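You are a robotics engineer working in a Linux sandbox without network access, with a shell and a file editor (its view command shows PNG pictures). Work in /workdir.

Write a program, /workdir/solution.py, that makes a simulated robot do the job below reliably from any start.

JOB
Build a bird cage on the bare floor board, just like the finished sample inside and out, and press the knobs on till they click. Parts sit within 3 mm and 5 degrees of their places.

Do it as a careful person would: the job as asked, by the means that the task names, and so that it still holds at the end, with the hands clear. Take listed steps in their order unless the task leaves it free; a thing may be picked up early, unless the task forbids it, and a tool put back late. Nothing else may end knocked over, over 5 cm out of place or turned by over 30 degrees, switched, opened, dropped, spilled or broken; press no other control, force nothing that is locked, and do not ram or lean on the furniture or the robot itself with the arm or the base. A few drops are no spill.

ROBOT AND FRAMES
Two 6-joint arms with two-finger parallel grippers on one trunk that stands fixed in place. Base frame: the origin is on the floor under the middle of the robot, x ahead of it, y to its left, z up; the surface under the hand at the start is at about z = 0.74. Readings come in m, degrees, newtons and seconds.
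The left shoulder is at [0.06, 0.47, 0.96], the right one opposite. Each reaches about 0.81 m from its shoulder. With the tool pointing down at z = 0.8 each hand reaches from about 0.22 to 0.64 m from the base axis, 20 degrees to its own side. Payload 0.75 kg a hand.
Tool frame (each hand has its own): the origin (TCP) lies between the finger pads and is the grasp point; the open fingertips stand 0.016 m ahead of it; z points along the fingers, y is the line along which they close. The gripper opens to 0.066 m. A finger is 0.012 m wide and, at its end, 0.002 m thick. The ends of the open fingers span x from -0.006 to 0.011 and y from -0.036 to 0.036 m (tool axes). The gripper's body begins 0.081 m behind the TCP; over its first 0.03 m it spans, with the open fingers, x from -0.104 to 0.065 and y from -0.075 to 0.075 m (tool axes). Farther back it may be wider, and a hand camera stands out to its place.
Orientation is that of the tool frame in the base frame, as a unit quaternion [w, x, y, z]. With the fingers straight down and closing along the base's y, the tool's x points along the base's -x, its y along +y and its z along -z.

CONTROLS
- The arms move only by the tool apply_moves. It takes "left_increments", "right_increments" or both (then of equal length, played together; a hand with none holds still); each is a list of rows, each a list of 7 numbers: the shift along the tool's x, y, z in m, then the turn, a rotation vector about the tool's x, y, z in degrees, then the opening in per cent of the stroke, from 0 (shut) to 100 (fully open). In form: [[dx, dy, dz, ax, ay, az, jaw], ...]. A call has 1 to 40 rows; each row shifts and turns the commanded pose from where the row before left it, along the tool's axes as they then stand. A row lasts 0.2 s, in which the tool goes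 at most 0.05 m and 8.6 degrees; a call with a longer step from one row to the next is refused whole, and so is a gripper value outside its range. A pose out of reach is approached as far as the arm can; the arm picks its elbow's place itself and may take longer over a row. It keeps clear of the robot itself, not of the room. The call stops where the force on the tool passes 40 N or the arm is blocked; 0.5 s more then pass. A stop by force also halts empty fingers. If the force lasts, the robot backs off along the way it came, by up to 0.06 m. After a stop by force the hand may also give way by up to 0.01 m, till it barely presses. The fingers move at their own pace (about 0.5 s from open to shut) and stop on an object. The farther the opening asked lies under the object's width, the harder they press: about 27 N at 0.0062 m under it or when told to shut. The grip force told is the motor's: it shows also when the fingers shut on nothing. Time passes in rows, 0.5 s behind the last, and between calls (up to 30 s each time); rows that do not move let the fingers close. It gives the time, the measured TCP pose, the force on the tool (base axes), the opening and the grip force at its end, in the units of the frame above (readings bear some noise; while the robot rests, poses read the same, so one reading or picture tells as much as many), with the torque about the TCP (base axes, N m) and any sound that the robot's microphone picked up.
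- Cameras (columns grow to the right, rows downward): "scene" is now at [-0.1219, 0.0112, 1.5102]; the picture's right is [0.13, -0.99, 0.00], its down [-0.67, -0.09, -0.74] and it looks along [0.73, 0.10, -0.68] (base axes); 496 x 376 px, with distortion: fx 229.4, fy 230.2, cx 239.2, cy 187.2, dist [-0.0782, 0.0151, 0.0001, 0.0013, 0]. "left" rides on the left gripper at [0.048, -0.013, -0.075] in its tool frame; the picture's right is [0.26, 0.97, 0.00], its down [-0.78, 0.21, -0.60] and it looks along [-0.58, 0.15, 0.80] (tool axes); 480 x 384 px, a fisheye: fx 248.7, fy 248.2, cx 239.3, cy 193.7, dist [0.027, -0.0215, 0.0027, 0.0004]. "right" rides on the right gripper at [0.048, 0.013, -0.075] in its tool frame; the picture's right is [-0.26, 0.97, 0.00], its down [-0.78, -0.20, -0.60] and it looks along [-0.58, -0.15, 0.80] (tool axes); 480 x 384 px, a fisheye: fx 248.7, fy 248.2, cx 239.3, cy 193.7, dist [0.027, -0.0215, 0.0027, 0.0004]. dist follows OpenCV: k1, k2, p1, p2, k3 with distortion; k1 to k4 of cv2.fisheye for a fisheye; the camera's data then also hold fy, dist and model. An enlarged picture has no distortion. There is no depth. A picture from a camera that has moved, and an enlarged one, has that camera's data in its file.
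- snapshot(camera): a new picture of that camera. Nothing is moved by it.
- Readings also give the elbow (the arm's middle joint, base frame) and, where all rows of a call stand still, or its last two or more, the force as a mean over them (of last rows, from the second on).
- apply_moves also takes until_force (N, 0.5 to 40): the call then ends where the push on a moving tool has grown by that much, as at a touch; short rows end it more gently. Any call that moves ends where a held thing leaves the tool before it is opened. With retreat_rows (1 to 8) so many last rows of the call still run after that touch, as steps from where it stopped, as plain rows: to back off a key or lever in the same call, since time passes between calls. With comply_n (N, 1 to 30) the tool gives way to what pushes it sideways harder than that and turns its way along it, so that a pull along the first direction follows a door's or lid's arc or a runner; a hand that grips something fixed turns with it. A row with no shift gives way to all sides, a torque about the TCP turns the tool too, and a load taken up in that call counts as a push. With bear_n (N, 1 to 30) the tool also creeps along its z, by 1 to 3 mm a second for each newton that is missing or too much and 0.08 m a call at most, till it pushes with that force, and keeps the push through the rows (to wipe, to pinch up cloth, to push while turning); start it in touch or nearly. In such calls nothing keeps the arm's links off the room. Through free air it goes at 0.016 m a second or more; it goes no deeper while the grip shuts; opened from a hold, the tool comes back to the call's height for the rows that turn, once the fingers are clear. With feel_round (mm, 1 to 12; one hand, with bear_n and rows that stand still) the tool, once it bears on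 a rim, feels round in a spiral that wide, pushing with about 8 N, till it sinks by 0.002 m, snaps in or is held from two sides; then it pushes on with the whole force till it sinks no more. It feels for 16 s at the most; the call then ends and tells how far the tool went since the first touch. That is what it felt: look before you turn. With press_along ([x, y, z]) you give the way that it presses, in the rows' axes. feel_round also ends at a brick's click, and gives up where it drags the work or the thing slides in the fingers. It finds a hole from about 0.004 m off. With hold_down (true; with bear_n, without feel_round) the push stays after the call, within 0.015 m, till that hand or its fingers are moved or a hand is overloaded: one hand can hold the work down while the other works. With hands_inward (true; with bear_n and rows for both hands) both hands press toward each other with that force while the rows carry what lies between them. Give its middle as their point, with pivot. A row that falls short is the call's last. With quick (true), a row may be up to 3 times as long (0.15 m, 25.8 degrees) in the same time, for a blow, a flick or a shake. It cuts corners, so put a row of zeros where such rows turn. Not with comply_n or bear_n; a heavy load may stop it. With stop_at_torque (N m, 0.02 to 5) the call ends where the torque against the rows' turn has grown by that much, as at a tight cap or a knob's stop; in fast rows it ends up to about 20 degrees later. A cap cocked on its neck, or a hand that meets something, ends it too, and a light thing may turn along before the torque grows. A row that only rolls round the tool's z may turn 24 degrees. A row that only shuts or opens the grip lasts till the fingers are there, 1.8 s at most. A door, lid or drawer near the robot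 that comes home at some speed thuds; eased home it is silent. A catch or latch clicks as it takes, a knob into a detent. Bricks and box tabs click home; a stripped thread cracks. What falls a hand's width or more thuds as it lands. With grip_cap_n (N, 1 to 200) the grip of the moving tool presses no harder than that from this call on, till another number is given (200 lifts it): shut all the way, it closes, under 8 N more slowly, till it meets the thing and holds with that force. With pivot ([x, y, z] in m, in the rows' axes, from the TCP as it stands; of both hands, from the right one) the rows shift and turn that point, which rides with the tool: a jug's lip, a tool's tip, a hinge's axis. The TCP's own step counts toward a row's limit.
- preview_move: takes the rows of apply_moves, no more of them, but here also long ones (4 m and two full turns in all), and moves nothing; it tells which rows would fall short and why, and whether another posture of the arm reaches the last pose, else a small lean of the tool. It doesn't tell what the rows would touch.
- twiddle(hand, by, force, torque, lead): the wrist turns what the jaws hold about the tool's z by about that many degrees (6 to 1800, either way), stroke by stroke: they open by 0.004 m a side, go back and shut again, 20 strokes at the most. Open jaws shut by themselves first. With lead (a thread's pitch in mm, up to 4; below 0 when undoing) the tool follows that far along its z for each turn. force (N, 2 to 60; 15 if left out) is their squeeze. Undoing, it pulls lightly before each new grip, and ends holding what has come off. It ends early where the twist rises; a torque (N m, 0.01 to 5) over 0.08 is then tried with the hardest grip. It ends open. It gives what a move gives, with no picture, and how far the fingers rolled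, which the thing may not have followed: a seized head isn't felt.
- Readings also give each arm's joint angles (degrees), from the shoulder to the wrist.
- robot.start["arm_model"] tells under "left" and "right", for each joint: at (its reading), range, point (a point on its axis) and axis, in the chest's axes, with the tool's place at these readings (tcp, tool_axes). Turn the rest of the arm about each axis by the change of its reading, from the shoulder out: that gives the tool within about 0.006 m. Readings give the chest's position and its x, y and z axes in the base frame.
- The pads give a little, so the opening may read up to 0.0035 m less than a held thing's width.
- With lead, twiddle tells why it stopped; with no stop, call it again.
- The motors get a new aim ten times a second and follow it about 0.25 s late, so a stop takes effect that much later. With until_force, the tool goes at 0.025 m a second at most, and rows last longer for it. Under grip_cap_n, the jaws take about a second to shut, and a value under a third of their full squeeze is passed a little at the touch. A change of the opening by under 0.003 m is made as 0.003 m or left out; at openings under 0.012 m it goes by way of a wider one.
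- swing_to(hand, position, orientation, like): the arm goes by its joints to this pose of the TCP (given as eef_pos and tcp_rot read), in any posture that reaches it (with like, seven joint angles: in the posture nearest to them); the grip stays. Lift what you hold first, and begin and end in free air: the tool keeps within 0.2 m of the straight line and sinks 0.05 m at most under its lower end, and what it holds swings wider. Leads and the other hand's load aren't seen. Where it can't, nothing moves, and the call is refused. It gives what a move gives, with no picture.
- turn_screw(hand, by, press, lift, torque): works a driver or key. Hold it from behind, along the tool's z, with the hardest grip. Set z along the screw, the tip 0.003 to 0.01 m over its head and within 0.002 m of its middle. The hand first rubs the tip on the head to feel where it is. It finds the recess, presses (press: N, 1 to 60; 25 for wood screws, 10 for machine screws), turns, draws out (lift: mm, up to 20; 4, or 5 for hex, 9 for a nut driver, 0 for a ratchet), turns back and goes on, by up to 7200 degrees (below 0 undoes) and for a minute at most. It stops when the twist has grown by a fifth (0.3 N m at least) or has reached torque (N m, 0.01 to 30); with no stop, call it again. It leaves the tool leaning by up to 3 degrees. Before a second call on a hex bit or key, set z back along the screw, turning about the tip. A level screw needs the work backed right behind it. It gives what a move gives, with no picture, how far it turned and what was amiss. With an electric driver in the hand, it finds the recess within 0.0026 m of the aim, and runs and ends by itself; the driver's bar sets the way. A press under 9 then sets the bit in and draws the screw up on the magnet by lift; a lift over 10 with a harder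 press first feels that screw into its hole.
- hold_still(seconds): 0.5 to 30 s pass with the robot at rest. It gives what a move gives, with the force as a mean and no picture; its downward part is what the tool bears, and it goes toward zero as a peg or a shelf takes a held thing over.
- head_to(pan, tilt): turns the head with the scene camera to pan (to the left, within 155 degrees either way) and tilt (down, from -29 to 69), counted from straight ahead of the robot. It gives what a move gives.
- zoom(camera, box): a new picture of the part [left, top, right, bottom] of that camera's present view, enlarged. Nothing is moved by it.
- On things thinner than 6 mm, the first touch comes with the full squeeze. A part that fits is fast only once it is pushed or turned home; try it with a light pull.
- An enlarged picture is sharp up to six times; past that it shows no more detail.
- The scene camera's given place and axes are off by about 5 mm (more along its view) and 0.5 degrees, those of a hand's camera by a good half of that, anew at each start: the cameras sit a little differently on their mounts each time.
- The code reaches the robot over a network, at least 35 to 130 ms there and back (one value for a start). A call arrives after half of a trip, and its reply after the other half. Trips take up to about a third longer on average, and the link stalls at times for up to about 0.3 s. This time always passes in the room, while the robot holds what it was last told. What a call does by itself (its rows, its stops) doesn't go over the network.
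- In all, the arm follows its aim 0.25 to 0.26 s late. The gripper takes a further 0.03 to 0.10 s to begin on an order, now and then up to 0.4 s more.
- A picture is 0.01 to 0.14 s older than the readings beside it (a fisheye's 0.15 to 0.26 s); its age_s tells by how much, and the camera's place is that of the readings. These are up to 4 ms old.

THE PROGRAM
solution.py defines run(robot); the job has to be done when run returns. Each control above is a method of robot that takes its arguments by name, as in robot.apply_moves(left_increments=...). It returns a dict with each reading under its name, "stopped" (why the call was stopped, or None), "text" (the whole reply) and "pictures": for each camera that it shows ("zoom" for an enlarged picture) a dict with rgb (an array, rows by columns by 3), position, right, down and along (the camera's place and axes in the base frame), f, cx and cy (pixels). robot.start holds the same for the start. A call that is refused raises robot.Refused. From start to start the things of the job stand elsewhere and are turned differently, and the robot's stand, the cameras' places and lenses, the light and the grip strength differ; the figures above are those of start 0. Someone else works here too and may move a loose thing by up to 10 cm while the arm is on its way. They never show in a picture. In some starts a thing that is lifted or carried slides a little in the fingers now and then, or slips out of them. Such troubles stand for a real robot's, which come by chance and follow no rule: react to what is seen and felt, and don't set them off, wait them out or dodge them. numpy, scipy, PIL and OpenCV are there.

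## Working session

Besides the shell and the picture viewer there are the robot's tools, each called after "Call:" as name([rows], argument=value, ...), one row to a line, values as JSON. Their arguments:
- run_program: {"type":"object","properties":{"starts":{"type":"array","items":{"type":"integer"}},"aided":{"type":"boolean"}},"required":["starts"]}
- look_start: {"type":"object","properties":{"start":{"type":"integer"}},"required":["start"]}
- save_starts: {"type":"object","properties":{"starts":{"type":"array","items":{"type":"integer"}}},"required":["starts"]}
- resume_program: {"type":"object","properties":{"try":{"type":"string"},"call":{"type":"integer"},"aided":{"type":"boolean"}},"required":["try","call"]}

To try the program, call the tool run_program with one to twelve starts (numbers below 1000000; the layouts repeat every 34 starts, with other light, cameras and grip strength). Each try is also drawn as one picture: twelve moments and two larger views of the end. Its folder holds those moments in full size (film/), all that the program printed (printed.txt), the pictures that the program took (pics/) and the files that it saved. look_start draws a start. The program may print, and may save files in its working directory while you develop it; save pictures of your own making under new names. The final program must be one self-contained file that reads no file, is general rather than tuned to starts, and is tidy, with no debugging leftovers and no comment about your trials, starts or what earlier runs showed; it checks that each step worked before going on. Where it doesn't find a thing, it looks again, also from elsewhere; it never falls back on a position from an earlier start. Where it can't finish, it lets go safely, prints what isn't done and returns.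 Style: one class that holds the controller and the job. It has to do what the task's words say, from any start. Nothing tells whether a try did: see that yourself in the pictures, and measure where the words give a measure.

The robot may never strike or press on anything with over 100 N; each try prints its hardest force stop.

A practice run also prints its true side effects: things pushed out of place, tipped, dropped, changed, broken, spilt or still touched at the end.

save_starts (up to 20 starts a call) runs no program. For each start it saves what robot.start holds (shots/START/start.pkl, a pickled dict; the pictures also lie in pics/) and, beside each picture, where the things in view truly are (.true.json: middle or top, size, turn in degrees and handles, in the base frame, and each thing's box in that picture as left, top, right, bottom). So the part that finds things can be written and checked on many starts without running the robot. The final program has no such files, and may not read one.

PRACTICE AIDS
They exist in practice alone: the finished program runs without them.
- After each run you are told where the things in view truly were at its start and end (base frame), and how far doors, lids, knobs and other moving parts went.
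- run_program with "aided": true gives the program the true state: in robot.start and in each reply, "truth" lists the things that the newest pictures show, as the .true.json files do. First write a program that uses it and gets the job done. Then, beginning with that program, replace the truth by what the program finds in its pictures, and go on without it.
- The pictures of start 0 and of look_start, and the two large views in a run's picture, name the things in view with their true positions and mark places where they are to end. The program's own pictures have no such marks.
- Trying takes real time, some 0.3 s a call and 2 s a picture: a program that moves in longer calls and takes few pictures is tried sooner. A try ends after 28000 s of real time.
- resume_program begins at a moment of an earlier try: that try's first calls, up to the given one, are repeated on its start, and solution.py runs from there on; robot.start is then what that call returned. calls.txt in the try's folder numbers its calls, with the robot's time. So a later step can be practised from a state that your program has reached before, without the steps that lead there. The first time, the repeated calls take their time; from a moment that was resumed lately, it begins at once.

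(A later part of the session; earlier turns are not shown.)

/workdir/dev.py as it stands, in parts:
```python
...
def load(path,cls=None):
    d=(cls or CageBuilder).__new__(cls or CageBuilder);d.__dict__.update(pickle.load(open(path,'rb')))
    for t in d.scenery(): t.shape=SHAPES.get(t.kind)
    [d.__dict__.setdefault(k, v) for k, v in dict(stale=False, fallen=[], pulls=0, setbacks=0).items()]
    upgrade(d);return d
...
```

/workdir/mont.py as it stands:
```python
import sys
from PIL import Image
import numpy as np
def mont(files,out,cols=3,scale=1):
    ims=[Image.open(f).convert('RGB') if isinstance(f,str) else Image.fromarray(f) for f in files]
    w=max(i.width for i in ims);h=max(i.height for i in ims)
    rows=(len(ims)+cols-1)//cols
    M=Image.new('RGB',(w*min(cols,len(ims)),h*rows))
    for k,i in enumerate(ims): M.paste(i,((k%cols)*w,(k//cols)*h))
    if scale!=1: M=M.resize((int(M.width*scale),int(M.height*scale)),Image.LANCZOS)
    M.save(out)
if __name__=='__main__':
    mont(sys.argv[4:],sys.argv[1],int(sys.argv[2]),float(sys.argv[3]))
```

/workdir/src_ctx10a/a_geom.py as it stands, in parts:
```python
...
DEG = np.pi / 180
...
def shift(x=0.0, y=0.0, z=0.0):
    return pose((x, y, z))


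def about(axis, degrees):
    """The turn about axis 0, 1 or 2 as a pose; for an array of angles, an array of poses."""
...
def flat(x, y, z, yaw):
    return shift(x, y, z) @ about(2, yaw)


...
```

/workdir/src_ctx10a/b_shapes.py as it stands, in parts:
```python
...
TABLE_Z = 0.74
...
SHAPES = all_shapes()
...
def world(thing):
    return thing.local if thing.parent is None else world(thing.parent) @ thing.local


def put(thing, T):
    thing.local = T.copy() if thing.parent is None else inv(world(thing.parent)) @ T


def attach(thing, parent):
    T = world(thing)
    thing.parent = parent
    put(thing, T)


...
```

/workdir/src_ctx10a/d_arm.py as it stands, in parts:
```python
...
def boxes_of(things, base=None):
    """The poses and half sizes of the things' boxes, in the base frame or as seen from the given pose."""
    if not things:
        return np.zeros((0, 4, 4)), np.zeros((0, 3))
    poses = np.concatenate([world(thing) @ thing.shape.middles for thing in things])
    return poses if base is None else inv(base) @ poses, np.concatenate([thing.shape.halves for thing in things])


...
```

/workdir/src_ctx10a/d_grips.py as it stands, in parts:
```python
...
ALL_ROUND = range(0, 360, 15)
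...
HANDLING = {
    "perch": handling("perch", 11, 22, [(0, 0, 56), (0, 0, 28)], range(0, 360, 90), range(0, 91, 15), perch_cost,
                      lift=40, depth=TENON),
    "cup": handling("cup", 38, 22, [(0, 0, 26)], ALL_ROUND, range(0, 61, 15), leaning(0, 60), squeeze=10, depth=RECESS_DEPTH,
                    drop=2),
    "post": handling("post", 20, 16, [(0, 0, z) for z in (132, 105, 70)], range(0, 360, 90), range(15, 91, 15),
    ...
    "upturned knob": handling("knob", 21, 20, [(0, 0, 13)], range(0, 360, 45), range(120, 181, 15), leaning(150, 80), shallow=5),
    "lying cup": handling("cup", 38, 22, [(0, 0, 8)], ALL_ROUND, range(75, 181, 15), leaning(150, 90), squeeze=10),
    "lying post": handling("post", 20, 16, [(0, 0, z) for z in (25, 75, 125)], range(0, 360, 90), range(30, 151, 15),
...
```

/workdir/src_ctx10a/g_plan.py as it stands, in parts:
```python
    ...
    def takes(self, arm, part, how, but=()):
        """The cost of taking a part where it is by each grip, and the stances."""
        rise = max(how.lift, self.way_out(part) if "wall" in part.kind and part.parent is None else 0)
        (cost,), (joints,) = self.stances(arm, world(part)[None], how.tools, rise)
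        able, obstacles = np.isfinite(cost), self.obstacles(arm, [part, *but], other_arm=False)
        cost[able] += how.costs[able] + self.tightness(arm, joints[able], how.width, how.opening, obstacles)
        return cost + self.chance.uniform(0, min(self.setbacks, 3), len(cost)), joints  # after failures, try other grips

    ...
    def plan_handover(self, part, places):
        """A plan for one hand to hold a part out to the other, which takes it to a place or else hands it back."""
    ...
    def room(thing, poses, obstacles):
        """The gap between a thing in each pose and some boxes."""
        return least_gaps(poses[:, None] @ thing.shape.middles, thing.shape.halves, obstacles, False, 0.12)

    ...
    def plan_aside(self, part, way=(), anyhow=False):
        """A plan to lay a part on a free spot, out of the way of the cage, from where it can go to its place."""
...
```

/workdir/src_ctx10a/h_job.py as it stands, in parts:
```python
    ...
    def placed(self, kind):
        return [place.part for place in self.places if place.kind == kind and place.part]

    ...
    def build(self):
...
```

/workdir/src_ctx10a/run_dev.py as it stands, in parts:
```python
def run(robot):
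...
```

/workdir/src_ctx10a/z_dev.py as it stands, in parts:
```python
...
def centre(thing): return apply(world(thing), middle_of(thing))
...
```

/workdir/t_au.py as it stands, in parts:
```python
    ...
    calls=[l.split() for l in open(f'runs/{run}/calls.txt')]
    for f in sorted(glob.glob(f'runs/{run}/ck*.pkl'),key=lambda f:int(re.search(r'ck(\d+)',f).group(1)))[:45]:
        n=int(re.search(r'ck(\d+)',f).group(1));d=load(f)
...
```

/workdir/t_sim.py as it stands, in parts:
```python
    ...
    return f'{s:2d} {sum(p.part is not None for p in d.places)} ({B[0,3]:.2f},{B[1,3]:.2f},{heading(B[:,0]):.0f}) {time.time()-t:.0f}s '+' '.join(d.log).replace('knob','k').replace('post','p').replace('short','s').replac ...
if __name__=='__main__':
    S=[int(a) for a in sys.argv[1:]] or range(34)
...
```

```bash
cd /workdir; for r in runs/040_start*; do echo "$r: $(grep -h "^the \|^no \|^there\|Error" $r/printed.txt | sort | uniq -c | tr -s ' ' | tr '\n' ';')"; done; grep -v audit runs/040_start157/printed.txt | grep -v "^ *$" | sed -n '/fit cup/,$p' | cut -c1-175 | head -75
```

```text
runs/040_start155:  1 the cup has moved;
runs/040_start156:  1 the knob 1 has moved; 1 the knob 3 has moved;
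runs/040_start157:  12 the cup can't be brought to its place; 1 the cup has slipped out of the fingers; 1 the cup isn't where it was;
runs/040_start158:  1 the knob 3 has moved; 1 the short wall 1 of the wall rack doesn't go into its grooves; 1 the short wall 1 of the wall rack isn't where it was;
runs/040_start159:  1 the short wall 1 of the wall rack doesn't go into its grooves;
runs/040_start160:  1 the long wall 4 of the wall rack doesn't go into its grooves;
runs/040_start161: 
runs/040_start162:  1 the knob 4 has slid in the fingers; 1 the roof isn't where it was;
runs/040_start163:  1 the board isn't where it was; 1 the knob 3 has moved; 1 the long wall 4 of the wall rack doesn't go into its grooves;
runs/040_start164:  1 the door wall 3 of the wall rack has slid in the fingers; 1 the short wall 2 of the wall rack has moved; 1 the short wall 2 of the wall rack has slid in the fingers;
runs/040_start165: 
runs/040_start166: 
== @112 t=230 fit cup right cost 2.0 tilt 15 to [351.26  65.61 746.  ]
  [39@116] match scene+right ok cup:0.63/387 all 0.62 strain 0.8 moved [0.   0.27 0.  ] [ 0.   -0.    0.51] 0.1s
   jaws @118 0 -> 37.2
  STOP 120 apply_moves stopped in row 8 (right hand): the held thing left the tool; the commanded pose is now the measured one
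the cup has slipped out of the fingers
  [g@128] cup scene 0.93@[456 -95 772] 0.93@[447 -91 779] 0.93@[464 -92 758] 0.2s
  [g@128] cup scene 0.93@[461 -90 759] 0.91@[471 -98 760] 0.91@[446 -89 778] 0.2s
  [g@128] cup scene  0.1s
  [g@131] cup right+scene 0.93@[464 -91 759] 0.91@[476 -95 752] 0.87@[454 -95 775] 0.5s
  [g@131] cup scene+right 0.92@[464 -94 760] 0.91@[472 -92 751] 0.84@[477 -92 759] 0.4s
  [40@133] best_of scene+right cup n=40 worth 123.42 at [469.05 -92.94 759.56] -102 3.0s
== @133 [40] fallen cup [469.05 -92.94 759.56] up [-1.   -0.05  0.02]
the cup can't be brought to its place
  [g@138] cup scene 0.93@[456 -91 767] 0.92@[443 -87 782] 0.92@[464 -92 756] 0.2s
  [g@138] cup scene 0.94@[443 -90 787] 0.93@[469 -95 759] 0.91@[451 -89 764] 0.2s
  [g@138] cup scene  0.1s
  [g@141] cup right+scene 0.92@[464 -92 758] 0.90@[ 476 -100  752] 0.89@[456 -97 776] 0.5s
  [g@141] cup scene+right 0.93@[468 -93 760] 0.89@[455 -94 777] 0.89@[480 -95 751] 0.4s
  [41@143] best_of scene+right cup n=40 worth 124.07 at [468.96 -92.69 759.46] 24 2.9s
== @143 [41] fallen cup [468.96 -92.69 759.46] up [-1.    0.02  0.02]
the cup can't be brought to its place
  [g@148] cup scene 0.94@[445 -89 782] 0.93@[452 -92 773] 0.91@[462 -94 756] 0.2s
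  [g@148] cup scene 0.95@[452 -90 772] 0.93@[442 -89 786] 0.93@[462 -90 761] 0.2s
  [g@148] cup scene  0.1s
  [g@151] cup right+scene 0.91@[469 -96 751] 0.88@[468 -96 766] 0.83@[457 -94 769] 0.5s
  [g@151] cup scene+right 0.89@[470 -94 759] 0.85@[ 462 -103  774] 0.83@[476 -90 751] 0.4s
  [42@153] best_of scene+right cup n=40 worth 102.81 at [468.83 -93.17 760.1 ] 10 3.0s
== @153 [42] fallen cup [468.83 -93.17 760.1 ] up [-1.   -0.04 -0.04]
== @153 t=298 pass cup right cost 6.9 tilt 28 to [ 365.12   96.51 1062.69]
  [43@157] match scene+right ok cup:0.53/317 all 0.52 strain 1.5 moved [ 0.27 -0.2  -0.36] [-0.5   0.19 -0.2 ] 0.1s
   jaws @159 0 -> 36.8
  [44@166] match scene+left+right BAD cup:0.21/880 board:0.84/437 all 0.42 strain 2.4 moved [0. 0. 0.] [0. 0. 0.] 0.2s
  [45@166] match scene+left+right BAD cup:0.23/881 all 0.22 strain 1.4 moved [0. 0. 0.] [0. 0. 0.] 0.2s
  [46@166] match scene+left+right BAD cup:0.24/880 board:0.84/442 all 0.44 strain 1.9 moved [0. 0. 0.] [0. 0. 0.] 0.2s
  [47@166] match scene+left+right ok cup:0.25/877 all 0.24 strain 2.0 moved [0.46 1.66 3.42] [ 2.14  0.73 -0.18] 0.2s
  [48@166] match scene+left+right ok cup:0.25/882 board:0.84/441 all 0.44 strain 1.1 moved [-0.12 -0.01 -0.09] [ 0.08 -0.06 -0.05] 0.2s
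  [49@166] match scene+left+right BAD cup:0.11/855 all 0.11 strain 1.7 moved [0. 0. 0.] [0. 0. 0.] 0.2s
  [50@166] match scene+left+right BAD cup:0.11/865 board:0.80/459 all 0.35 strain 2.1 moved [0. 0. 0.] [0. 0. 0.] 0.2s
  [51@166] match scene+left+right BAD cup:0.14/689 all 0.13 strain 2.9 moved [0. 0. 0.] [0. 0. 0.] 0.1s
  [52@166] match scene+left+right BAD cup:0.08/823 board:0.78/470 all 0.33 strain 1.6 moved [0. 0. 0.] [0. 0. 0.] 0.2s
  [53@166] match scene+left+right BAD cup:0.22/834 all 0.22 strain 0.9 moved [0. 0. 0.] [0. 0. 0.] 0.2s
  [54@166] match scene+left+right ok cup:0.25/877 board:0.84/441 all 0.45 strain 1.5 moved [-0.28  1.36 -3.53] [ 2.3   0.57 -0.2 ] 0.3s
  [55@166] match scene+left+right BAD cup:0.18/847 all 0.17 strain 1.3 moved [0. 0. 0.] [0. 0. 0.] 0.2s
  [56@166] match scene+left+right BAD cup:0.16/840 board:0.81/413 all 0.37 strain 1.7 moved [0. 0. 0.] [0. 0. 0.] 0.2s
  [57@166] match scene+left+right BAD cup:0.19/870 all 0.19 strain 1.9 moved [0. 0. 0.] [0. 0. 0.] 0.2s
  [58@166] match scene+left+right BAD cup:0.14/869 board:0.84/438 all 0.38 strain 1.9 moved [0. 0. 0.] [0. 0. 0.] 0.2s
  [59@166] match scene+left+right BAD cup:0.14/763 all 0.14 strain 1.1 moved [0. 0. 0.] [0. 0. 0.] 0.2s
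  [60@166] match scene+left+right BAD cup:0.13/767 board:0.83/405 all 0.37 strain 1.7 moved [0. 0. 0.] [0. 0. 0.] 0.2s
  [61@166] match scene+left+right BAD cup:0.10/809 all 0.10 strain 1.1 moved [0. 0. 0.] [0. 0. 0.] 0.2s
  [62@166] match scene+left+right BAD cup:0.09/821 board:0.79/427 all 0.33 strain 1.6 moved [0. 0. 0.] [0. 0. 0.] 0.2s
   jaws @168 0 -> 37.0
== @174 t=347 aside cup left cost 0.9 tilt 22 to [523.85 530.22 740.  ]
  [63@180] match scene+left ok cup:0.37/456 all 0.36 strain 1.2 moved [-0.43 -0.21  0.  ] [ 0.  -0.   0.4] 0.1s
== @183 t=362 fit cup left cost 1.6 tilt 0 to [351.73  65.85 746.  ]
  [64@187] match scene+left ok cup:0.30/440 all 0.29 strain 0.4 moved [-0.09  0.08  0.  ] [ 0.   -0.    0.43] 0.1s
   jaws @189 0 -> 37.4
  [65@196] match scene+left+right ok cup:0.37/737 board:0.83/748 all 0.60 strain 1.8 moved [ 0.04  0.3  -0.06] [-0.58 -0.78 -0.03] 0.2s
  [66@196] match scene+left+right ok cup:0.39/736 all 0.39 strain 1.7 moved [ 0.16  0.19 -0.12] [-0.95 -0.57 -0.05] 0.1s
  [67@196] match scene+left+right ok cup:0.39/741 board:0.83/749 all 0.61 strain 1.0 moved [-0.09  0.03 -0.  ] [ 0.02  0.03 -0.06] 0.2s
  [68@196] match scene+left+right ok cup:0.39/737 all 0.38 strain 3.2 moved [0.19 0.23 6.81] [-0.73 -0.68 -0.02] 0.1s
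  [69@196] match scene+left+right ok cup:0.39/735 board:0.83/747 all 0.61 strain 1.2 moved [-0.12  0.    0.07] [-0.05  0.04 -0.02] 0.2s
  [70@196] match scene+left+right BAD cup:0.12/745 all 0.12 strain 2.4 moved [0. 0. 0.] [0. 0. 0.] 0.1s
  [71@196] match scene+left+right BAD cup:0.14/734 board:0.80/696 all 0.46 strain 2.1 moved [0. 0. 0.] [0. 0. 0.] 0.2s
  [72@196] match scene+left+right BAD cup:0.12/718 all 0.12 strain 1.0 moved [0. 0. 0.] [0. 0. 0.] 0.1s
  [73@196] match scene+left+right BAD cup:0.15/730 board:0.80/637 all 0.45 strain 1.6 moved [0. 0. 0.] [0. 0. 0.] 0.2s
  [74@200] match scene+left+right ok cup:0.36/783 board:0.81/606 all 0.56 strain 1.3 moved [-0.15 -0.04  0.11] [-0.05  0.08 -0.  ] 0.2s
  [75@200] match scene+left+right ok cup:0.39/785 all 0.38 strain 0.9 moved [-0.13 -0.09  0.09] [-0.49  0.33 -0.03] 0.2s
  [76@200] match scene+left+right ok cup:0.39/786 board:0.82/598 all 0.57 strain 1.0 moved [-0.08 -0.05  0.01] [-0.03  0.05 -0.04] 0.2s
  [77@200] match scene+left+right ok cup:0.33/787 all 0.33 strain 3.1 moved [ 0.13 -0.12  6.17] [0.11 0.27 0.07] 0.1s
  [78@200] match scene+left+right ok cup:0.33/787 board:0.81/608 all 0.54 strain 0.9 moved [-0.06 -0.01  0.07] [ 0.01 -0.01  0.13] 0.2s
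  [79@200] match scene+left+right BAD cup:0.16/682 all 0.16 strain 0.5 moved [0. 0. 0.] [0. 0. 0.] 0.1s
  [80@200] match scene+left+right BAD cup:0.14/670 board:0.81/593 all 0.45 strain 1.1 moved [0. 0. 0.] [0. 0. 0.] 0.2s
  [81@200] match scene+left+right BAD cup:0.12/623 all 0.12 strain 0.5 moved [0. 0. 0.] [0. 0. 0.] 0.1s
  [82@200] match scene+left+right BAD cup:0.14/627 board:0.81/588 all 0.46 strain 0.9 moved [0. 0. 0.] [0. 0. 0.] 0.2s
  [83@205] match scene+left+right ok cup:0.28/637 board:0.80/458 all 0.50 strain 1.4 moved [-0.33 -0.24  0.01] [ 0.02  0.21 -0.01] 0.2s
```

```bash
cd /workdir && grep -v audit runs/040_start157/printed.txt | grep -v "^ *$" | grep -v "\[g@" | sed -n '/\[83@205/,$p' | cut -c1-175 | head -30; python3 mont.py m.png 1 0.6 runs/040_start157/v044.jpg runs/040_start157/v083.jpg runs/040_start157/v101.jpg 2>&1 | tail -1
```

```text
  [83@205] match scene+left+right ok cup:0.28/637 board:0.80/458 all 0.50 strain 1.4 moved [-0.33 -0.24  0.01] [ 0.02  0.21 -0.01] 0.2s
  [84@205] match scene+left+right ok cup:0.31/641 all 0.30 strain 0.7 moved [ 0.41 -0.17 -0.21] [ 0.09 -0.49  0.03] 0.2s
  [85@205] match scene+left+right ok cup:0.30/637 board:0.81/484 all 0.52 strain 1.0 moved [-0.02  0.01 -0.01] [ 0.03 -0.02  0.01] 0.2s
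  [86@205] match scene+left+right ok cup:0.31/640 all 0.31 strain 3.4 moved [ 0.37 -0.22  6.76] [ 0.06 -0.48  0.02] 0.1s
  [87@205] match scene+left+right ok cup:0.31/640 board:0.81/484 all 0.52 strain 1.0 moved [-0.02  0.01 -0.  ] [ 0.04 -0.03 -0.  ] 0.2s
  [88@205] match scene+left+right BAD cup:0.09/592 all 0.09 strain 0.9 moved [0. 0. 0.] [0. 0. 0.] 0.1s
  [89@205] match scene+left+right BAD cup:0.09/593 board:0.81/455 all 0.40 strain 1.3 moved [0. 0. 0.] [0. 0. 0.] 0.2s
  [90@205] match scene+left+right BAD cup:0.08/564 all 0.07 strain 0.3 moved [0. 0. 0.] [0. 0. 0.] 0.1s
  [91@205] match scene+left+right BAD cup:0.07/565 board:0.75/513 all 0.39 strain 1.0 moved [0. 0. 0.] [0. 0. 0.] 0.2s
  [92@205] match scene+left+right ok cup:0.31/639 all 0.31 strain 0.6 moved [ 0.42 -0.15 -0.22] [ 0.15 -0.54  0.12] 0.2s
  [93@205] match scene+left+right ok cup:0.31/638 board:0.81/483 all 0.53 strain 1.0 moved [-0.02  0.01 -0.01] [ 0.04 -0.01  0.07] 0.2s
  [94@205] match scene+left+right ok cup:0.28/634 all 0.27 strain 2.4 moved [ 6.13 -4.98 -2.32] [-11.42 -14.37  -0.25] 0.2s
  [95@205] match scene+left+right ok cup:0.26/637 board:0.81/486 all 0.50 strain 1.1 moved [-0.08  0.01  0.  ] [-0.13  0.04  0.29] 0.2s
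  [96@205] match scene+left+right BAD cup:0.17/623 all 0.17 strain 1.9 moved [0. 0. 0.] [0. 0. 0.] 0.2s
  [97@205] match scene+left+right BAD cup:0.17/686 board:0.71/507 all 0.40 strain 1.5 moved [0. 0. 0.] [0. 0. 0.] 0.2s
  [98@205] match scene+left+right BAD cup:0.11/638 all 0.11 strain 2.2 moved [0. 0. 0.] [0. 0. 0.] 0.2s
  [99@205] match scene+left+right BAD cup:0.14/626 board:0.77/460 all 0.40 strain 2.5 moved [0. 0. 0.] [0. 0. 0.] 0.3s
  [100@205] match scene+left+right BAD cup:0.19/633 all 0.19 strain 0.8 moved [0. 0. 0.] [0. 0. 0.] 0.2s
  [101@205] match scene+left+right BAD cup:0.17/615 board:0.64/494 all 0.38 strain 1.1 moved [0. 0. 0.] [0. 0. 0.] 0.2s
   plug off -8.0 [-0.97  0.13  5.74] [ 0.5  -0.3   0.35] tool [-1.1   0.17 -1.26]
  [102@211] match scene+left+right BAD cup:0.18/688 board:0.86/709 all 0.52 strain 1.3 moved [0. 0. 0.] [0. 0. 0.] 0.2s
the cup isn't where it was
  [103@222] best_of scene+left cup n=49 worth 68.21 at [351.25  66.19 760.85] 180 3.8s
== @222 [103] fallen cup [351.25  66.19 760.85] up [ 0.   -0.03 -1.  ]
the cup can't be brought to its place
  [104@232] best_of scene+left cup n=40 worth 60.02 at [351.35  66.33 760.62] -179 2.9s
== @232 [104] fallen cup [351.35  66.33 760.62] up [ 0.01 -0.01 -1.  ]
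the cup can't be brought to its place
  [105@242] best_of scene+left cup n=40 worth 58.99 at [350.24  66.14 761.94] 174 2.8s
== @242 [105] fallen cup [350.24  66.14 761.94] up [ 0.04 -0.04 -1.  ]
```

View /workdir/m.png

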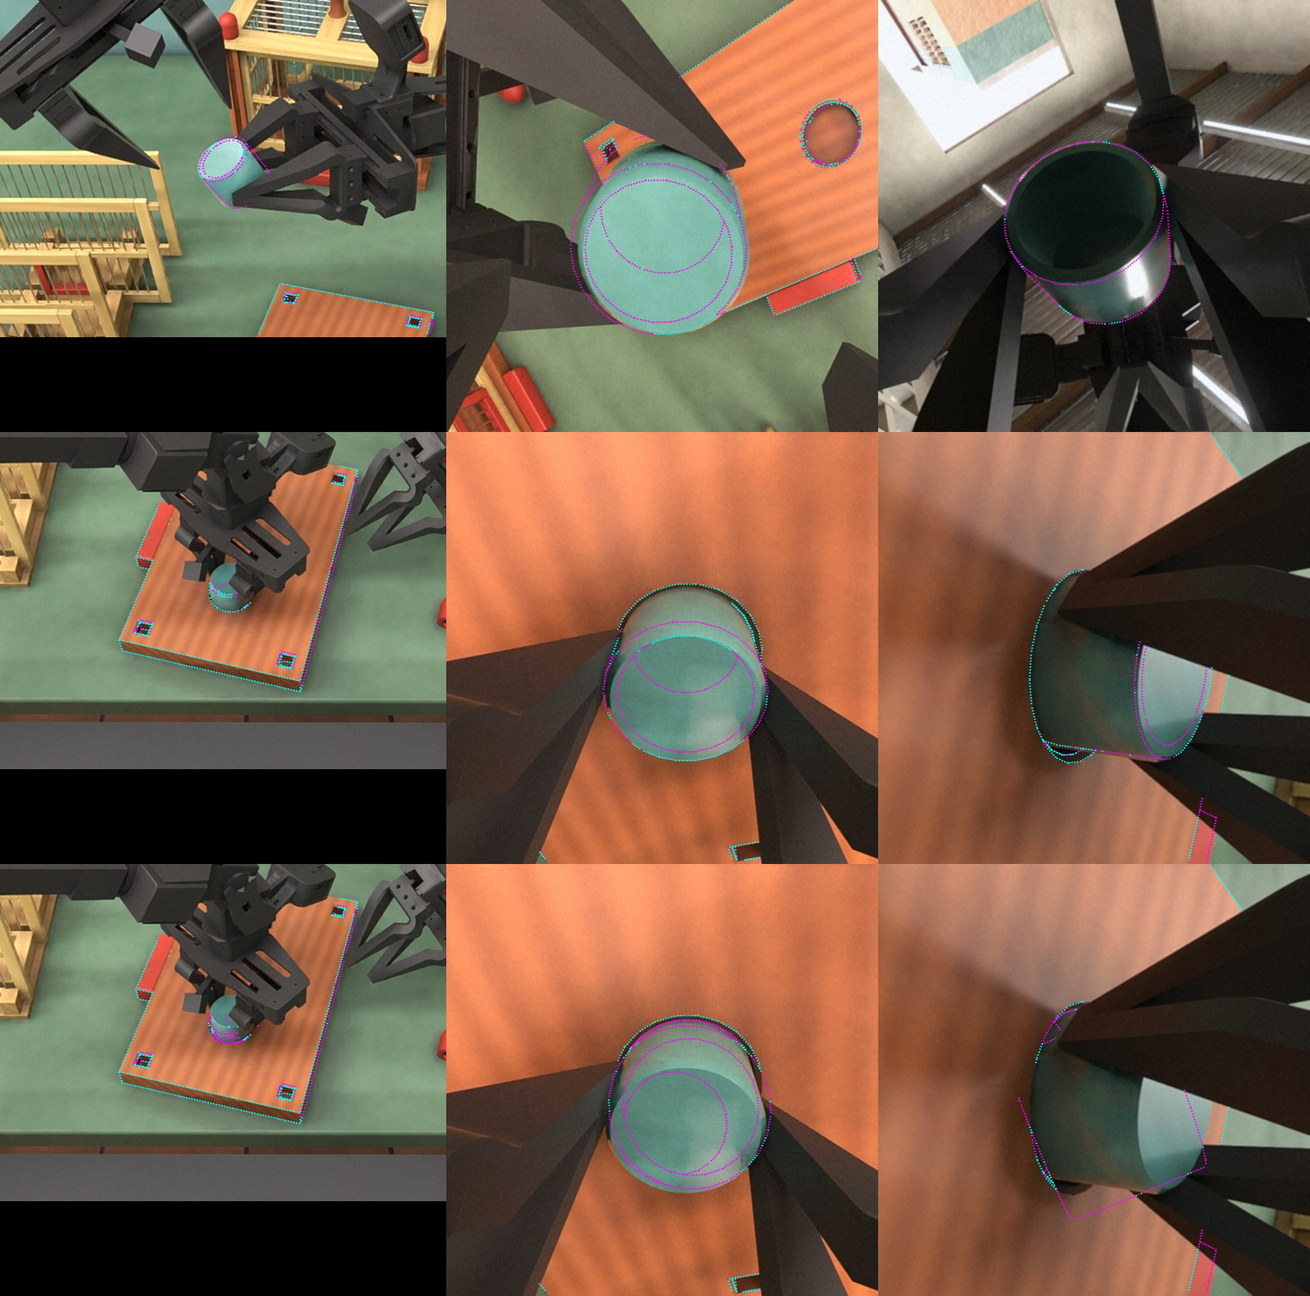

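```bash
cd /workdir && ls runs/040_start157 | grep "^ck" | tr '\n' ' '; cat > t_cup2.py <<'P'
"the cup lies anywhere, any way: does the planning get it in?"
from t_sim import *
class S2(Sim):
    def lose(self,p): attach(p,None)
    def shed(self,arm): self.log.append('SHED');super().shed(arm)
    def next_step(self):
        if self.placed('cup'): raise KeyboardInterrupt
        super().next_step()
def study(n):
    r=np.random.default_rng(n); run=RUNS[r.integers(len(RUNS))]
    line=[l for l in open(run+'/printed.txt') if 'fit cup' in l][0]; c=int(line.split()[1][1:])
    ck=[f for f in sorted(glob.glob(run+'/ck*.pkl')) if int(f.split('ck')[-1][:-4])<=c and len(f.split('ck')[-1])==7][-1]
    d=load(ck,S2); d.robot=SimpleNamespace(Refused=Refused)
    for t in d.kit+d.places: t.shape=SHAPES.get(t.kind)
    k=[p for p in d.parts if p.kind=='cup'][0]; place=[p for p in d.places if p.kind=='cup'][0]
    if k not in d.things: d.things.append(k)
    stance=n%4; c0=world(k)[:2,3]
    while True:
        T=flat(*(c0+r.normal(0,.05,2)),0,r.uniform(0,360))@[shift(z=TABLE_Z+.019)@about(1,90),shift(z=TABLE_Z+.032)@about(1,180)][stance==2]
        if stance==3: T=world(place)@shift(z=.032)@about(1,180); break
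        if T[0,3]>d.edge(T[1,3])+.02 and d.room(k,T[None],boxes_of([t for t in d.things if t is not k]))[0]>.01: break
    put(k,T); d.log=[];d.fails=0;d.setbacks=1;t=time.time();out=io.StringIO()
    try:
        with contextlib.redirect_stdout(out): d.build()
    except KeyboardInterrupt: pass
    except Exception: d.log.append(traceback.format_exc())
    tr=[l for l in out.getvalue().splitlines() if not l.startswith(' ')]
    return f'{n:2d} {run[-3:]} {"lies lies upturned recess".split()[stance]} {T[:2,3]} {"OK" if place.part else "FAIL"} f{d.fails} {time.time()-t:.0f}s '+' '.join(d.log)[:200]+' | '+'; '.join(dict.fromkeys(tr))[:100]
RUNS=sorted(glob.glob('runs/040_start*'))
if __name__=='__main__':
    S=[int(a) for a in sys.argv[1:]] or range(32)
    with mp.Pool(2) as p:
        for l in p.imap(study,S): print(l,flush=True)
P
time python3 t_cup2.py 2>&1 | cut -c1-170; grep -n "^def handling" -A2 src/d_grips.py
```

```text
ck004.pkl ck027.pkl ck040.pkl ck057.pkl ck074.pkl ck091.pkl ck109.pkl ck124.pkl ck134.pkl ck144.pkl ck171.pkl ck180.pkl ck213.pkl ck223.pkl ck233.pkl ck243.pkl ck253.pkl ck263.pkl ck273.pkl ck283.pkl ck293.pkl ck303.pkl  0 165 lies [ 0.55 -0.45] OK f0 3s ~ cupR4.0 cupL0.0 cupL1.8 | 
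 1 160 lies [0.41 0.55] OK f0 7s > knob1L3.0 > knob4L5.1 ~ cupL5.6 cupR0.0 cupR2.0 | 
 2 165 upturned [ 0.53 -0.5 ] OK f0 4s ~ cupR3.9 cupL0.0 cupL1.8 | 
 3 164 recess [ 0.51 -0.02] FAIL f8 17s > knob2L2.9 | the cup can't be brought to its place
 4 163 lies [ 0.31 -0.14] OK f0 3s ~ cupR4.2 cupL0.0 cupL1.2 | 
 5 163 lies [ 0.29 -0.12] OK f0 3s ~ cupR4.1 cupL0.0 cupL1.2 | 
 6 160 upturned [0.32 0.53] OK f0 7s > knob1L3.4 > knob4L5.1 ~ cupL3.8 cupR0.0 cupR2.0 | 
 7 166 recess [0.41 0.04] FAIL f8 22s > knob2R3.4 | the cup can't be brought to its place
 8 163 lies [ 0.29 -0.18] OK f0 3s ~ cupR5.0 cupL0.0 cupL1.2 | 
 9 160 lies [0.4  0.45] OK f0 6s > knob1L2.9 > knob4L5.1 ~ cupL4.5 cupR0.0 cupR2.0 | 
10 164 upturned [ 0.55 -0.53] OK f0 3s ~ cupR4.3 cupL0.0 cupL2.4 | 
11 156 recess [ 0.36 -0.02] FAIL f8 0s  | the board isn't found
12 162 lies [ 0.5  -0.43] OK f0 4s > cupR2.0 > knob4L2.9 cupR1.9 | 
13 165 lies [ 0.62 -0.46] OK f0 2s cupR4.0 | 
14 156 upturned [0.5  0.56] FAIL f8 0s  | the board isn't found
15 166 recess [0.41 0.04] FAIL f8 22s > knob2R3.4 | the cup can't be brought to its place
16 161 lies [0.46 0.57] OK f0 2s cupL3.4 noview | 
17 163 lies [ 0.37 -0.14] OK f0 2s cupR3.7 | 
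18 165 upturned [ 0.58 -0.4 ] OK f0 3s ~ cupR3.7 cupL0.0 cupL1.8 | 
19 162 recess [0.38 0.  ] FAIL f8 23s > knob4L3.4 | the cup can't be brought to its place
20 165 lies [ 0.61 -0.41] OK f0 3s ~ cupR5.7 cupL0.0 cupL1.8 | 
21 158 lies [ 0.67 -0.45] OK f0 3s ~ cupR3.7 cupL0.0 cupL1.2 | 
22 164 upturned [ 0.52 -0.56] OK f0 3s ~ cupR4.4 cupL0.0 cupL2.4 | 
23 155 recess [0.33 0.  ] FAIL f8 25s > knob2L2.5 | the cup can't be brought to its place
24 159 lies [0.41 0.48] OK f0 5s > cupL3.1 > knob3L3.0 cupL1.5 | 
25 161 lies [0.43 0.49] OK f0 3s > cupL3.9 cupL1.4 | 
26 165 upturned [ 0.62 -0.51] OK f0 3s ~ cupR3.9 cupL0.0 cupL1.8 | 
27 155 recess [0.33 0.  ] FAIL f8 26s > knob2L2.5 | the cup can't be brought to its place
28 162 lies [ 0.45 -0.48] OK f0 4s > cupR1.8 > knob4L2.9 cupR1.9 | 
29 166 lies [ 0.33 -0.21] OK f0 4s > knob2R3.4 cupR4.1 | 
30 156 upturned [0.56 0.45] FAIL f8 0s  | the board isn't found
31 161 recess [0.43 0.07] FAIL f8 18s  | the cup can't be brought to its place
9:def handling(kind, width, spare, points, azimuths, tilts, cost, uprights=(np.eye(4),), shallow=0, by_tips=False,
10-             squeeze=200, lift=30, hover=26, depth=0, drop=0):
11-    """A thing's grips: at points, closing across each azimuth, leaning by each tilt, and either way round.
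--
107:def handlings(kind):
108-    return [HANDLING[name] for name in (kind, "lying " + kind, "upturned " + kind) if name in HANDLING]
109-
real	2m4.913s
user	3m41.101s
sys	0m9.582s
```

```bash
cd /workdir && cat > t_up.py <<'P'
from dev import *
np.set_printoptions(precision=2,suppress=True,linewidth=200)
d=load('runs/040_start157/ck144.pkl'); k=[p for p in d.parts if p.kind=='cup'][0]
d.things.append(k); d.setbacks=0
print(centre(k), world(k)[:3,2])
place=[p for p in d.places if p.kind=='cup']
for name in ('cup','lying cup'):
    for a in d.arms:
        c=d.takes(a,k,HANDLING[name])[0]; o=np.argsort(c)[:6]; print(name,a.name,np.isfinite(c).sum(),c[o], np.arccos(-(world(k)@HANDLING[name].tools[o])[:,2,2])/DEG)
for spin in range(0,60,10):
    put(k,world(k)@about(2,10))
    print(spin,[np.isfinite(d.takes(a,k,HANDLING[name])[0]).sum() for name in ('cup','lying cup') for a in d.arms], d.plan_aside(k).cost, d.plan_handover(k,place).cost)
print(ALL_ROUND)
P
python3 t_up.py
```

```text
[ 0.47 -0.09  0.76] [ 0.86 -0.5   0.02]
cup left 0 [inf inf inf inf inf inf] [89.11 74.11 74.11 59.12 59.12 44.12]
cup right 0 [inf inf inf inf inf inf] [89.11 74.11 74.11 59.12 59.12 44.12]
lying cup left 0 [inf inf inf inf inf inf] [14.16 14.16  1.52  1.52 15.94 15.94]
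lying cup right 0 [inf inf inf inf inf inf] [14.16 14.16  1.52  1.52 15.94 15.94]
0 [np.int64(0), np.int64(0), np.int64(0), np.int64(2)] inf inf
10 [np.int64(0), np.int64(2), np.int64(0), np.int64(0)] 5.6238296996581525 inf
20 [np.int64(0), np.int64(0), np.int64(0), np.int64(0)] inf inf
30 [np.int64(0), np.int64(0), np.int64(0), np.int64(2)] inf inf
40 [np.int64(0), np.int64(2), np.int64(0), np.int64(0)] 5.517225488583469 inf
50 [np.int64(0), np.int64(0), np.int64(0), np.int64(0)] inf inf
range(0, 360, 15)
```

```bash
cd /workdir && for s in 158 159 160 163; do echo "--- $s"; grep -v "audit\|match\|best_of\|^ *$" runs/040_start$s/printed.txt | grep -B9 -A9 "doesn't go into" | cut -c1-150; done
```

```text
--- 158
   corners [ 2.12 -1.85  6.55 -0.47 -1.92 14.85] posts [-0.    0.07  0.25  0.34]
   corners [ 2.27 -0.92  1.66 -0.43 -0.23  9.59] posts [0.06 0.14 0.26 0.19]
   corners [ 2.52 -1.92  3.09 -0.69 -1.81 11.07] posts [0.04 0.19 0.24 0.23]
   corners [ 2.64  1.09 -3.61 -0.8   1.43  4.46] posts [ 0.02 -0.12  0.02  0.07]
   corners [ 0.96  0.3  -3.57  0.89  0.6   4.59] posts [-0.01  0.02  0.    0.08]
   corners [  1.06  -0.26 -14.21   1.8   -0.35  -6.63] posts [-1.05  0.42  0.01  0.87]
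   corners [  1.71  -0.87 -17.98   0.63  -1.19 -17.43] posts [-0.18 -0.31  0.57 -0.27]
   corners [  1.14   0.06 -56.92  -0.11   0.13 -56.88] posts [-0.14  0.17 -0.69  0.1 ]
   corners [  1.96  -5.31 -92.8    0.44  -0.74 -92.67] posts [-1.17  3.44 -0.35 -0.94]
the short wall 1 of the wall rack doesn't go into its grooves
   leans [ 0.51 -0.28  0.44  0.21 -0.03 -0.21  0.38 -0.24]
== @622 t=880 fit short wall 1/wallR left cost 2.4 tilt 8 to [389.16 -80.68 760.  ]
   corners [ 2.12 -1.34  4.6  -0.86 -2.82 13.14] posts [ 0.01  0.03  0.1  -0.01]
   corners [ 1.07 -0.76 -6.83  0.02 -0.13  0.76] posts [ 0.05  0.9  -0.04  0.  ]
   corners [ 0.45 -1.18 -1.18  2.11 -1.5   6.74] posts [-1.42  0.25 -0.06  0.01]
   corners [  1.65  -0.83 -17.29   2.44   0.42  -9.78] posts [-3.    1.9  -0.03  0.  ]
   corners [  0.62  -0.45 -18.69   1.16   0.77 -18.39] posts [-0.94  1.29 -0.04  0.01]
   corners [  0.35   0.48 -56.75   1.31   2.09 -57.22] posts [-0.32  0.73  0.45 -0.23]
   corners [  1.73  -0.72 -94.77   2.76   0.46 -94.09] posts [-0.33  0.29  3.27 -0.1 ]
--- 159
== @560 t=781 fit short wall 1/wallR left cost 2.4 tilt 70 to [368.06 -87.19 760.  ]
   jaws @566 0 -> 5.0
   corners [-0.36 -1.71  5.98  1.69 -2.22 12.58] posts [-0.65  0.05  0.    0.38]
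   corners [ 1.31 -0.   -5.84  0.09  0.43  1.7 ] posts [0.03 0.15 0.05 0.02]
   corners [ 0.68  0.68 -5.82  1.39  1.74  1.93] posts [-0.64  0.73  0.03  0.09]
   corners [  1.14  -0.06 -12.66   1.8    0.87  -5.06] posts [-1.53  1.02 -0.01  0.31]
   corners [  0.47  -0.57 -17.41   0.85  -0.59 -17.15] posts [-0.07  0.6   0.06  0.05]
   corners [  1.     0.28 -56.56   0.04   0.6  -56.11] posts [0.21 0.3  0.06 0.17]
   corners [  0.52  -0.24 -96.08   6.2   -0.08 -95.87] posts [-0.44  0.08  5.08 -0.25]
the short wall 1 of the wall rack doesn't go into its grooves
   leans [-0.02 -0.34  0.06 -0.11  0.12 -0.23  0.29  0.12]
== @619 t=888 fit short wall 1/wallR left cost 1.0 tilt 11 to [368.01 -86.98 760.  ]
   corners [ 2.04 -2.86  7.14 -0.38 -1.97 15.62] posts [ 0.28  0.26  0.55 -0.05]
   corners [ 1.93 -0.06 -4.91 -0.05 -1.09  2.73] posts [-0.08  0.17  0.2   0.79]
   corners [ 0.52 -0.66 -4.51  1.27 -1.25  3.33] posts [-0.12  0.23  0.05  0.61]
   corners [ -1.77   0.32 -13.42   2.67   0.42  -6.57] posts [ 0.59  0.04 -0.12 -0.15]
   corners [  1.3    0.39 -20.36   0.24   0.26 -20.25] posts [-0.22  0.23 -0.1  -0.12]
   corners [  0.15  -0.39 -53.82   1.39  -0.33 -53.94] posts [-0.2  -0.17 -0.09 -0.1 ]
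   corners [  0.56  -0.31 -96.94   1.97  -0.24 -97.28] posts [-1.23  0.28 -0.13  0.48]
--- 160
== @456 t=664 fit long wall 4/wallR left cost 1.3 tilt 50 to [425.95 -22.84 760.  ]
   jaws @462 0 -> 5.0
   corners [-0.62 -1.06  4.1   1.81 -0.73  9.87] posts [-0.17  0.23 -0.14  0.16]
   corners [ 0.73  1.25 -4.72  0.6   1.87  3.23] posts [-0.13 -0.02 -0.06  0.04]
   corners [ 0.41  0.35 -5.07  2.21  0.7   3.5 ] posts [-1.15  0.13  0.19  0.05]
   corners [  0.82   0.   -12.02   2.69   1.53  -3.49] posts [-2.04  0.62  0.    0.05]
   corners [  0.37   0.25 -18.27   1.55   0.29 -17.97] posts [-0.31  0.08  0.31  0.42]
   corners [  0.76  -0.32 -54.44   1.5   -0.37 -54.1 ] posts [-0.54  0.38  0.42  0.26]
   corners [  3.72  -3.79 -95.39   2.66  -0.74 -94.97] posts [-4.32  4.61  0.75  1.87]
the long wall 4 of the wall rack doesn't go into its grooves
   leans [-0.38 -4.1   0.4  -0.57 -0.19 -0.09 -0.17 -1.87]
== @523 straighten post 4/postR right 0.3
   jaws @530 0 -> 6.5
   leans [ 0.04  0.23  0.5  -0.49  0.03 -0.19 -0.23 -0.29]
== @542 t=797 fit long wall 4/wallR left cost 0.4 tilt 9 to [426.03 -22.99 760.  ]
   corners [-0.44  0.19  5.86  1.    0.69  9.69] posts [-0.13  0.06 -0.09 -0.13]
   corners [ 0.82  0.75 -3.77  0.06  0.8   5.01] posts [-0.04  0.05  0.13  0.14]
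   corners [ 0.03  1.65 -4.05  2.19  1.79  4.19] posts [-1.25 -0.14  0.29  0.07]
   corners [  0.73   0.11 -11.49   1.74   1.61  -2.67] posts [-1.47  0.95  0.   -0.05]
--- 163
== @494 t=640 fit long wall 4/wallR left cost 1.5 tilt 50 to [382.31 -45.12 760.  ]
   jaws @500 0 -> 5.0
   corners [-0.25  0.25  2.02  1.76 -0.05  9.06] posts [-0.45 -0.04  0.16 -0.05]
   corners [ 0.75  0.38 -8.9   1.32 -0.   -1.67] posts [-0.59  0.24 -0.03  0.05]
   corners [ 0.46 -0.36 -5.02  2.1  -0.58  2.66] posts [-0.96 -0.06  0.07 -0.07]
   corners [  0.83  -0.17 -12.61   2.3    0.79  -4.91] posts [-1.6   0.07 -0.09  0.04]
   corners [  0.59  -0.45 -18.1    2.12  -0.37 -19.64] posts [-1.25 -0.19 -0.   -0.3 ]
   corners [  0.8   -0.33 -55.74   3.27  -0.13 -56.17] posts [-2.7  -0.07 -0.09 -0.16]
   corners [  3.4   -0.78 -95.64   3.02   0.1  -96.88] posts [-5.07  0.31 -0.12  0.39]
the long wall 4 of the wall rack doesn't go into its grooves
   leans [ 0.24  0.21 -0.49  0.35 -0.07 -0.21  0.01  0.48]
== @560 t=737 fit long wall 4/wallR left cost 0.5 tilt 11 to [382.51 -45.   760.  ]
   corners [-2.   -0.98  6.21  2.58 -0.15 12.44] posts [ 0.52  0.18 -0.03 -0.26]
   corners [-0.65  0.77 -5.    1.18  1.52  3.26] posts [0.19 0.18 0.07 0.05]
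   corners [-0.64 -0.38 -4.94  1.28  0.64  3.26] posts [0.14 0.26 0.13 0.11]
   corners [ -3.1   -0.12 -18.66   3.91   0.66 -11.1 ] posts [0.1  0.56 0.15 0.5 ]
the board isn't where it was
   leans [ 0.49  0.04 -0.41  0.17 -0.16  0.48  0.02  0.54]
== @606 t=813 fit long wall 4/wallR left cost 0.5 tilt 11 to [382.55 -45.01 760.  ]
```

```bash
cd /workdir && grep -v "audit\|^ *$" runs/040_start158/printed.txt | grep -v "\[g@" | grep -B3 -A9 "isn't where" | cut -c1-190; echo; grep -v "^ *$" runs/040_start163/printed.txt | grep -v "\[g@" | grep -B7 -A9 "board isn't where" | cut -c1-210; echo;  grep -v "audit\|^ *$" runs/040_start162/printed.txt | grep -v "\[g@" | grep -B3 -A5 "isn't where" | cut -c1-190; grep -v "audit\|^ *$\|corners" runs/040_start164/printed.txt | grep -v "\[g@" | grep -B2 -A3 "^the " | cut -c1-210
```

```text
  [292@654] match left+right+scene+left ok short wall 1/wallR:0.70/561 board:0.59/85 perch 1/postR:0.82/57 all 0.50 strain 3.3 moved [ 1.07 -0.01 -0.17] [-0.11 -0.32  0.26] 0.5s
   corners [  1.73  -0.72 -94.77   2.76   0.46 -94.09] posts [-0.33  0.29  3.27 -0.1 ]
  [293@659] match scene+left+right BAD short wall 1/wallR:0.38/734 board:0.71/202 perch 1/postR:0.71/265 all 0.32 strain 2.3 moved [0. 0. 0.] [0. 0. 0.] 0.6s
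the short wall 1 of the wall rack isn't where it was
  [294@668] best_of left+scene short wall 1/wallR n=50 worth 89.46 at [381.28 -80.7  840.03] 2 3.4s
== @668 [294] fallen short wall 1/wallR [381.28 -80.7  840.03] up [0.09 0.   1.  ]
  [295@672] match right ok short wall 1/wallR:0.80/312 all 0.78 strain 0.7 moved [-0.15  0.7  -0.11] [-0.02 -0.28  0.04] 0.1s
   jaws @675 0 -> 4.8
  [296@683] match scene ok board:0.86/182 perch 1/postR:0.70/125 post 2/postR:0.20/138 all 0.45 strain 1.4 moved [0.3  0.15 0.  ] [-0.   -0.    0.07] 0.2s
  [297@684] best_of scene post 2/postR n=1 worth 0.00 at [313.49 133.08 840.53] 91 0.0s
  [298@684] best_of scene post 2/postR n=67 worth 48.18 at [306.78 132.97 840.65] 91 2.9s
  [299@687] match scene+left ok board:0.87/205 perch 1/postR:0.80/242 post 3/postR:0.00/12 all 0.53 strain 3.0 moved [-0.04 -0.04  0.  ] [-0.   -0.   -0.05] 0.3s
  [300@687] best_of scene+left post 2/postR n=1 worth 0.00 at [306.82 132.96 840.65] 91 0.1s

  [278@594] match left+right+left ok long wall 4/wallR:0.67/832 board:0.22/65 perch 1/postR:0.00/0 all 0.42 strain 1.6 moved [-0.03  0.05 -0.03] [ 0.01 -0.01 -0.  ] 0.3s
  [279@594] match left+right+left ok long wall 4/wallR:0.64/843 all 0.64 strain 3.1 moved [ 1.21 -0.03  5.78] [ 0.06  0.2  -0.03] 0.1s
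  [280@594] match left+right+left ok long wall 4/wallR:0.66/841 board:0.24/64 perch 1/postR:0.00/0 all 0.40 strain 1.0 moved [0.01 0.02 0.03] [-0.   -0.03 -0.  ] 0.3s
  [281@594] match left+right+left BAD long wall 4/wallR:0.36/894 all 0.36 strain 3.4 moved [0. 0. 0.] [0. 0. 0.] 0.1s
  [282@594] match left+right+left BAD long wall 4/wallR:0.30/837 board:0.13/51 perch 1/postR:0.00/0 all 0.25 strain 1.8 moved [0. 0. 0.] [0. 0. 0.] 0.4s
  [283@594] match left+right+left BAD long wall 4/wallR:0.28/829 all 0.28 strain 1.5 moved [0. 0. 0.] [0. 0. 0.] 0.1s
  [284@594] match left+right+left BAD long wall 4/wallR:0.26/836 board:0.06/45 perch 1/postR:0.00/0 all 0.24 strain 1.9 moved [0. 0. 0.] [0. 0. 0.] 0.4s
the board isn't where it was
   audit board 0.88 1670
   audit post rack 0.97 304
   audit wall rack 0.0 0
   audit roof 0.86 712
  [285@602] match scene ok board:0.82/199 perch 1/postR:0.94/175 post 2/postR:0.97/139 all 0.84 strain 1.0 moved [-0.04  0.02  0.  ] [ 0.   -0.    0.01] 0.2s
  [286@603] best_of scene post 3/postR n=1 worth 16.52 at [274.33 -43.32 840.48] 179 0.0s
  [287@604] best_of scene post 2/postR n=1 worth 21.00 at [490.35 -46.67 840.49] -2 0.0s
  [288@605] best_of scene post 5/postR n=1 worth 0.00 at [492.45  89.51 840.61] -89 0.0s
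  [289@605] best_of scene post 5/postR n=67 worth 34.56 at [492.85  89.36 840.84] -90 2.7s

   leans [-1.05 -0.75  0.16 -0.22  0.05 -0.23  0.47  0.72]
== @666 t=1016 fit roof right cost 0.3 tilt 30 to [397.67  53.78 918.  ]
  [360@670] match scene+right BAD roof:0.01/713 all 0.01 strain 0.2 moved [0. 0. 0.] [0. 0. 0.] 0.1s
the roof isn't where it was
  [361@675] best_of scene roof n=10 worth 86.22 at [ 571.02 -344.72  760.5 ] -122 0.3s
  [362@676] match scene ok roof:0.90/388 all 0.89 strain 0.3 moved [-2.46 -0.55  0.  ] [ 0.   -0.   -0.01] 0.1s
  [363@677] match scene ok board:0.85/253 perch 1/postR:0.89/119 post 2/postR:0.80/130 all 0.89 strain 0.9 moved [-0.02 -0.04  0.  ] [-0.    0.    0.01] 0.3s
  [364@678] best_of scene post 2/postR n=1 worth 0.00 at [434.73 -68.61 841.13] -13 0.0s
  [365@678] best_of scene post 2/postR n=67 worth 43.61 at [434.56 -68.54 841.14] -13 2.7s
  [209@475] match scene+left+right ok door wall 3/wallR:0.87/927 all 0.86 strain 3.8 moved [ 4.16 -6.09  8.95] [-1.76 -1.13 -0.21] 0.2s
  [210@475] match scene+left+right ok door wall 3/wallR:0.87/915 board:0.86/449 perch 1/postR:0.87/139 all 0.81 strain 2.1 moved [-0.28 -0.07  0.3 ] [ 0.01 -0.   -0.  ] 0.5s
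the door wall 3 of the wall rack has slid in the fingers
  [211@481] match scene ok board:0.94/272 perch 1/postR:0.93/136 post 2/postR:0.89/164 all 0.86 strain 0.6 moved [-0.12  0.11  0.  ] [ 0.   -0.    0.01] 0.2s
  [212@482] best_of scene post 4/postR n=1 worth 16.19 at [593.63 -36.18 840.49] -150 0.0s
  [213@483] best_of scene post 5/postR n=1 worth 0.00 at [486.03 151.09 841.11] -150 0.0s
--
  [297@691] match scene+left+right ok short wall 2/wallR:0.72/893 all 0.71 strain 3.3 moved [  0.93  19.35 -11.41] [8.65 0.44 2.02] 0.1s
  [298@691] match scene+left+right ok short wall 2/wallR:0.71/896 board:0.88/266 perch 1/postR:0.00/0 all 0.78 strain 4.0 moved [-0.23  0.13  0.2 ] [ 0.01  0.02 -0.01] 0.4s
the short wall 2 of the wall rack has moved
  [299@697] match scene ok board:0.93/239 perch 1/postR:0.83/117 post 2/postR:0.93/126 all 0.89 strain 0.6 moved [-0.08  0.04  0.  ] [-0.   -0.   -0.02] 0.2s
  [300@698] best_of scene post 4/postR n=1 worth 17.44 at [593.57 -36.4  840.52] -150 0.0s
  [301@699] best_of scene post 5/postR n=1 worth 0.00 at [486.12 151.37 840.91] -151 0.0s
--
  [327@728] match scene+left+right ok short wall 2/wallR:0.42/720 all 0.41 strain 4.0 moved [-9.87 -6.02 -1.27] [-0.21  0.46 -0.44] 0.1s
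  [328@728] match scene+left+right ok short wall 2/wallR:0.43/724 board:0.82/222 perch 1/postR:0.75/131 all 0.74 strain 3.1 moved [-0.06  0.1   0.35] [ 0.06 -0.18  0.01] 0.5s
the short wall 2 of the wall rack has slid in the fingers
  [329@735] match scene ok board:0.94/240 perch 1/postR:0.84/117 post 2/postR:0.92/130 all 0.89 strain 0.6 moved [-0.07  0.05  0.  ] [-0.   -0.    0.05] 0.2s
  [330@736] best_of scene post 4/postR n=1 worth 19.45 at [593.65 -36.35 840.52] -150 0.0s
  [331@737] best_of scene post 5/postR n=1 worth 0.00 at [486.14 151.47 840.85] -150 0.0s
```

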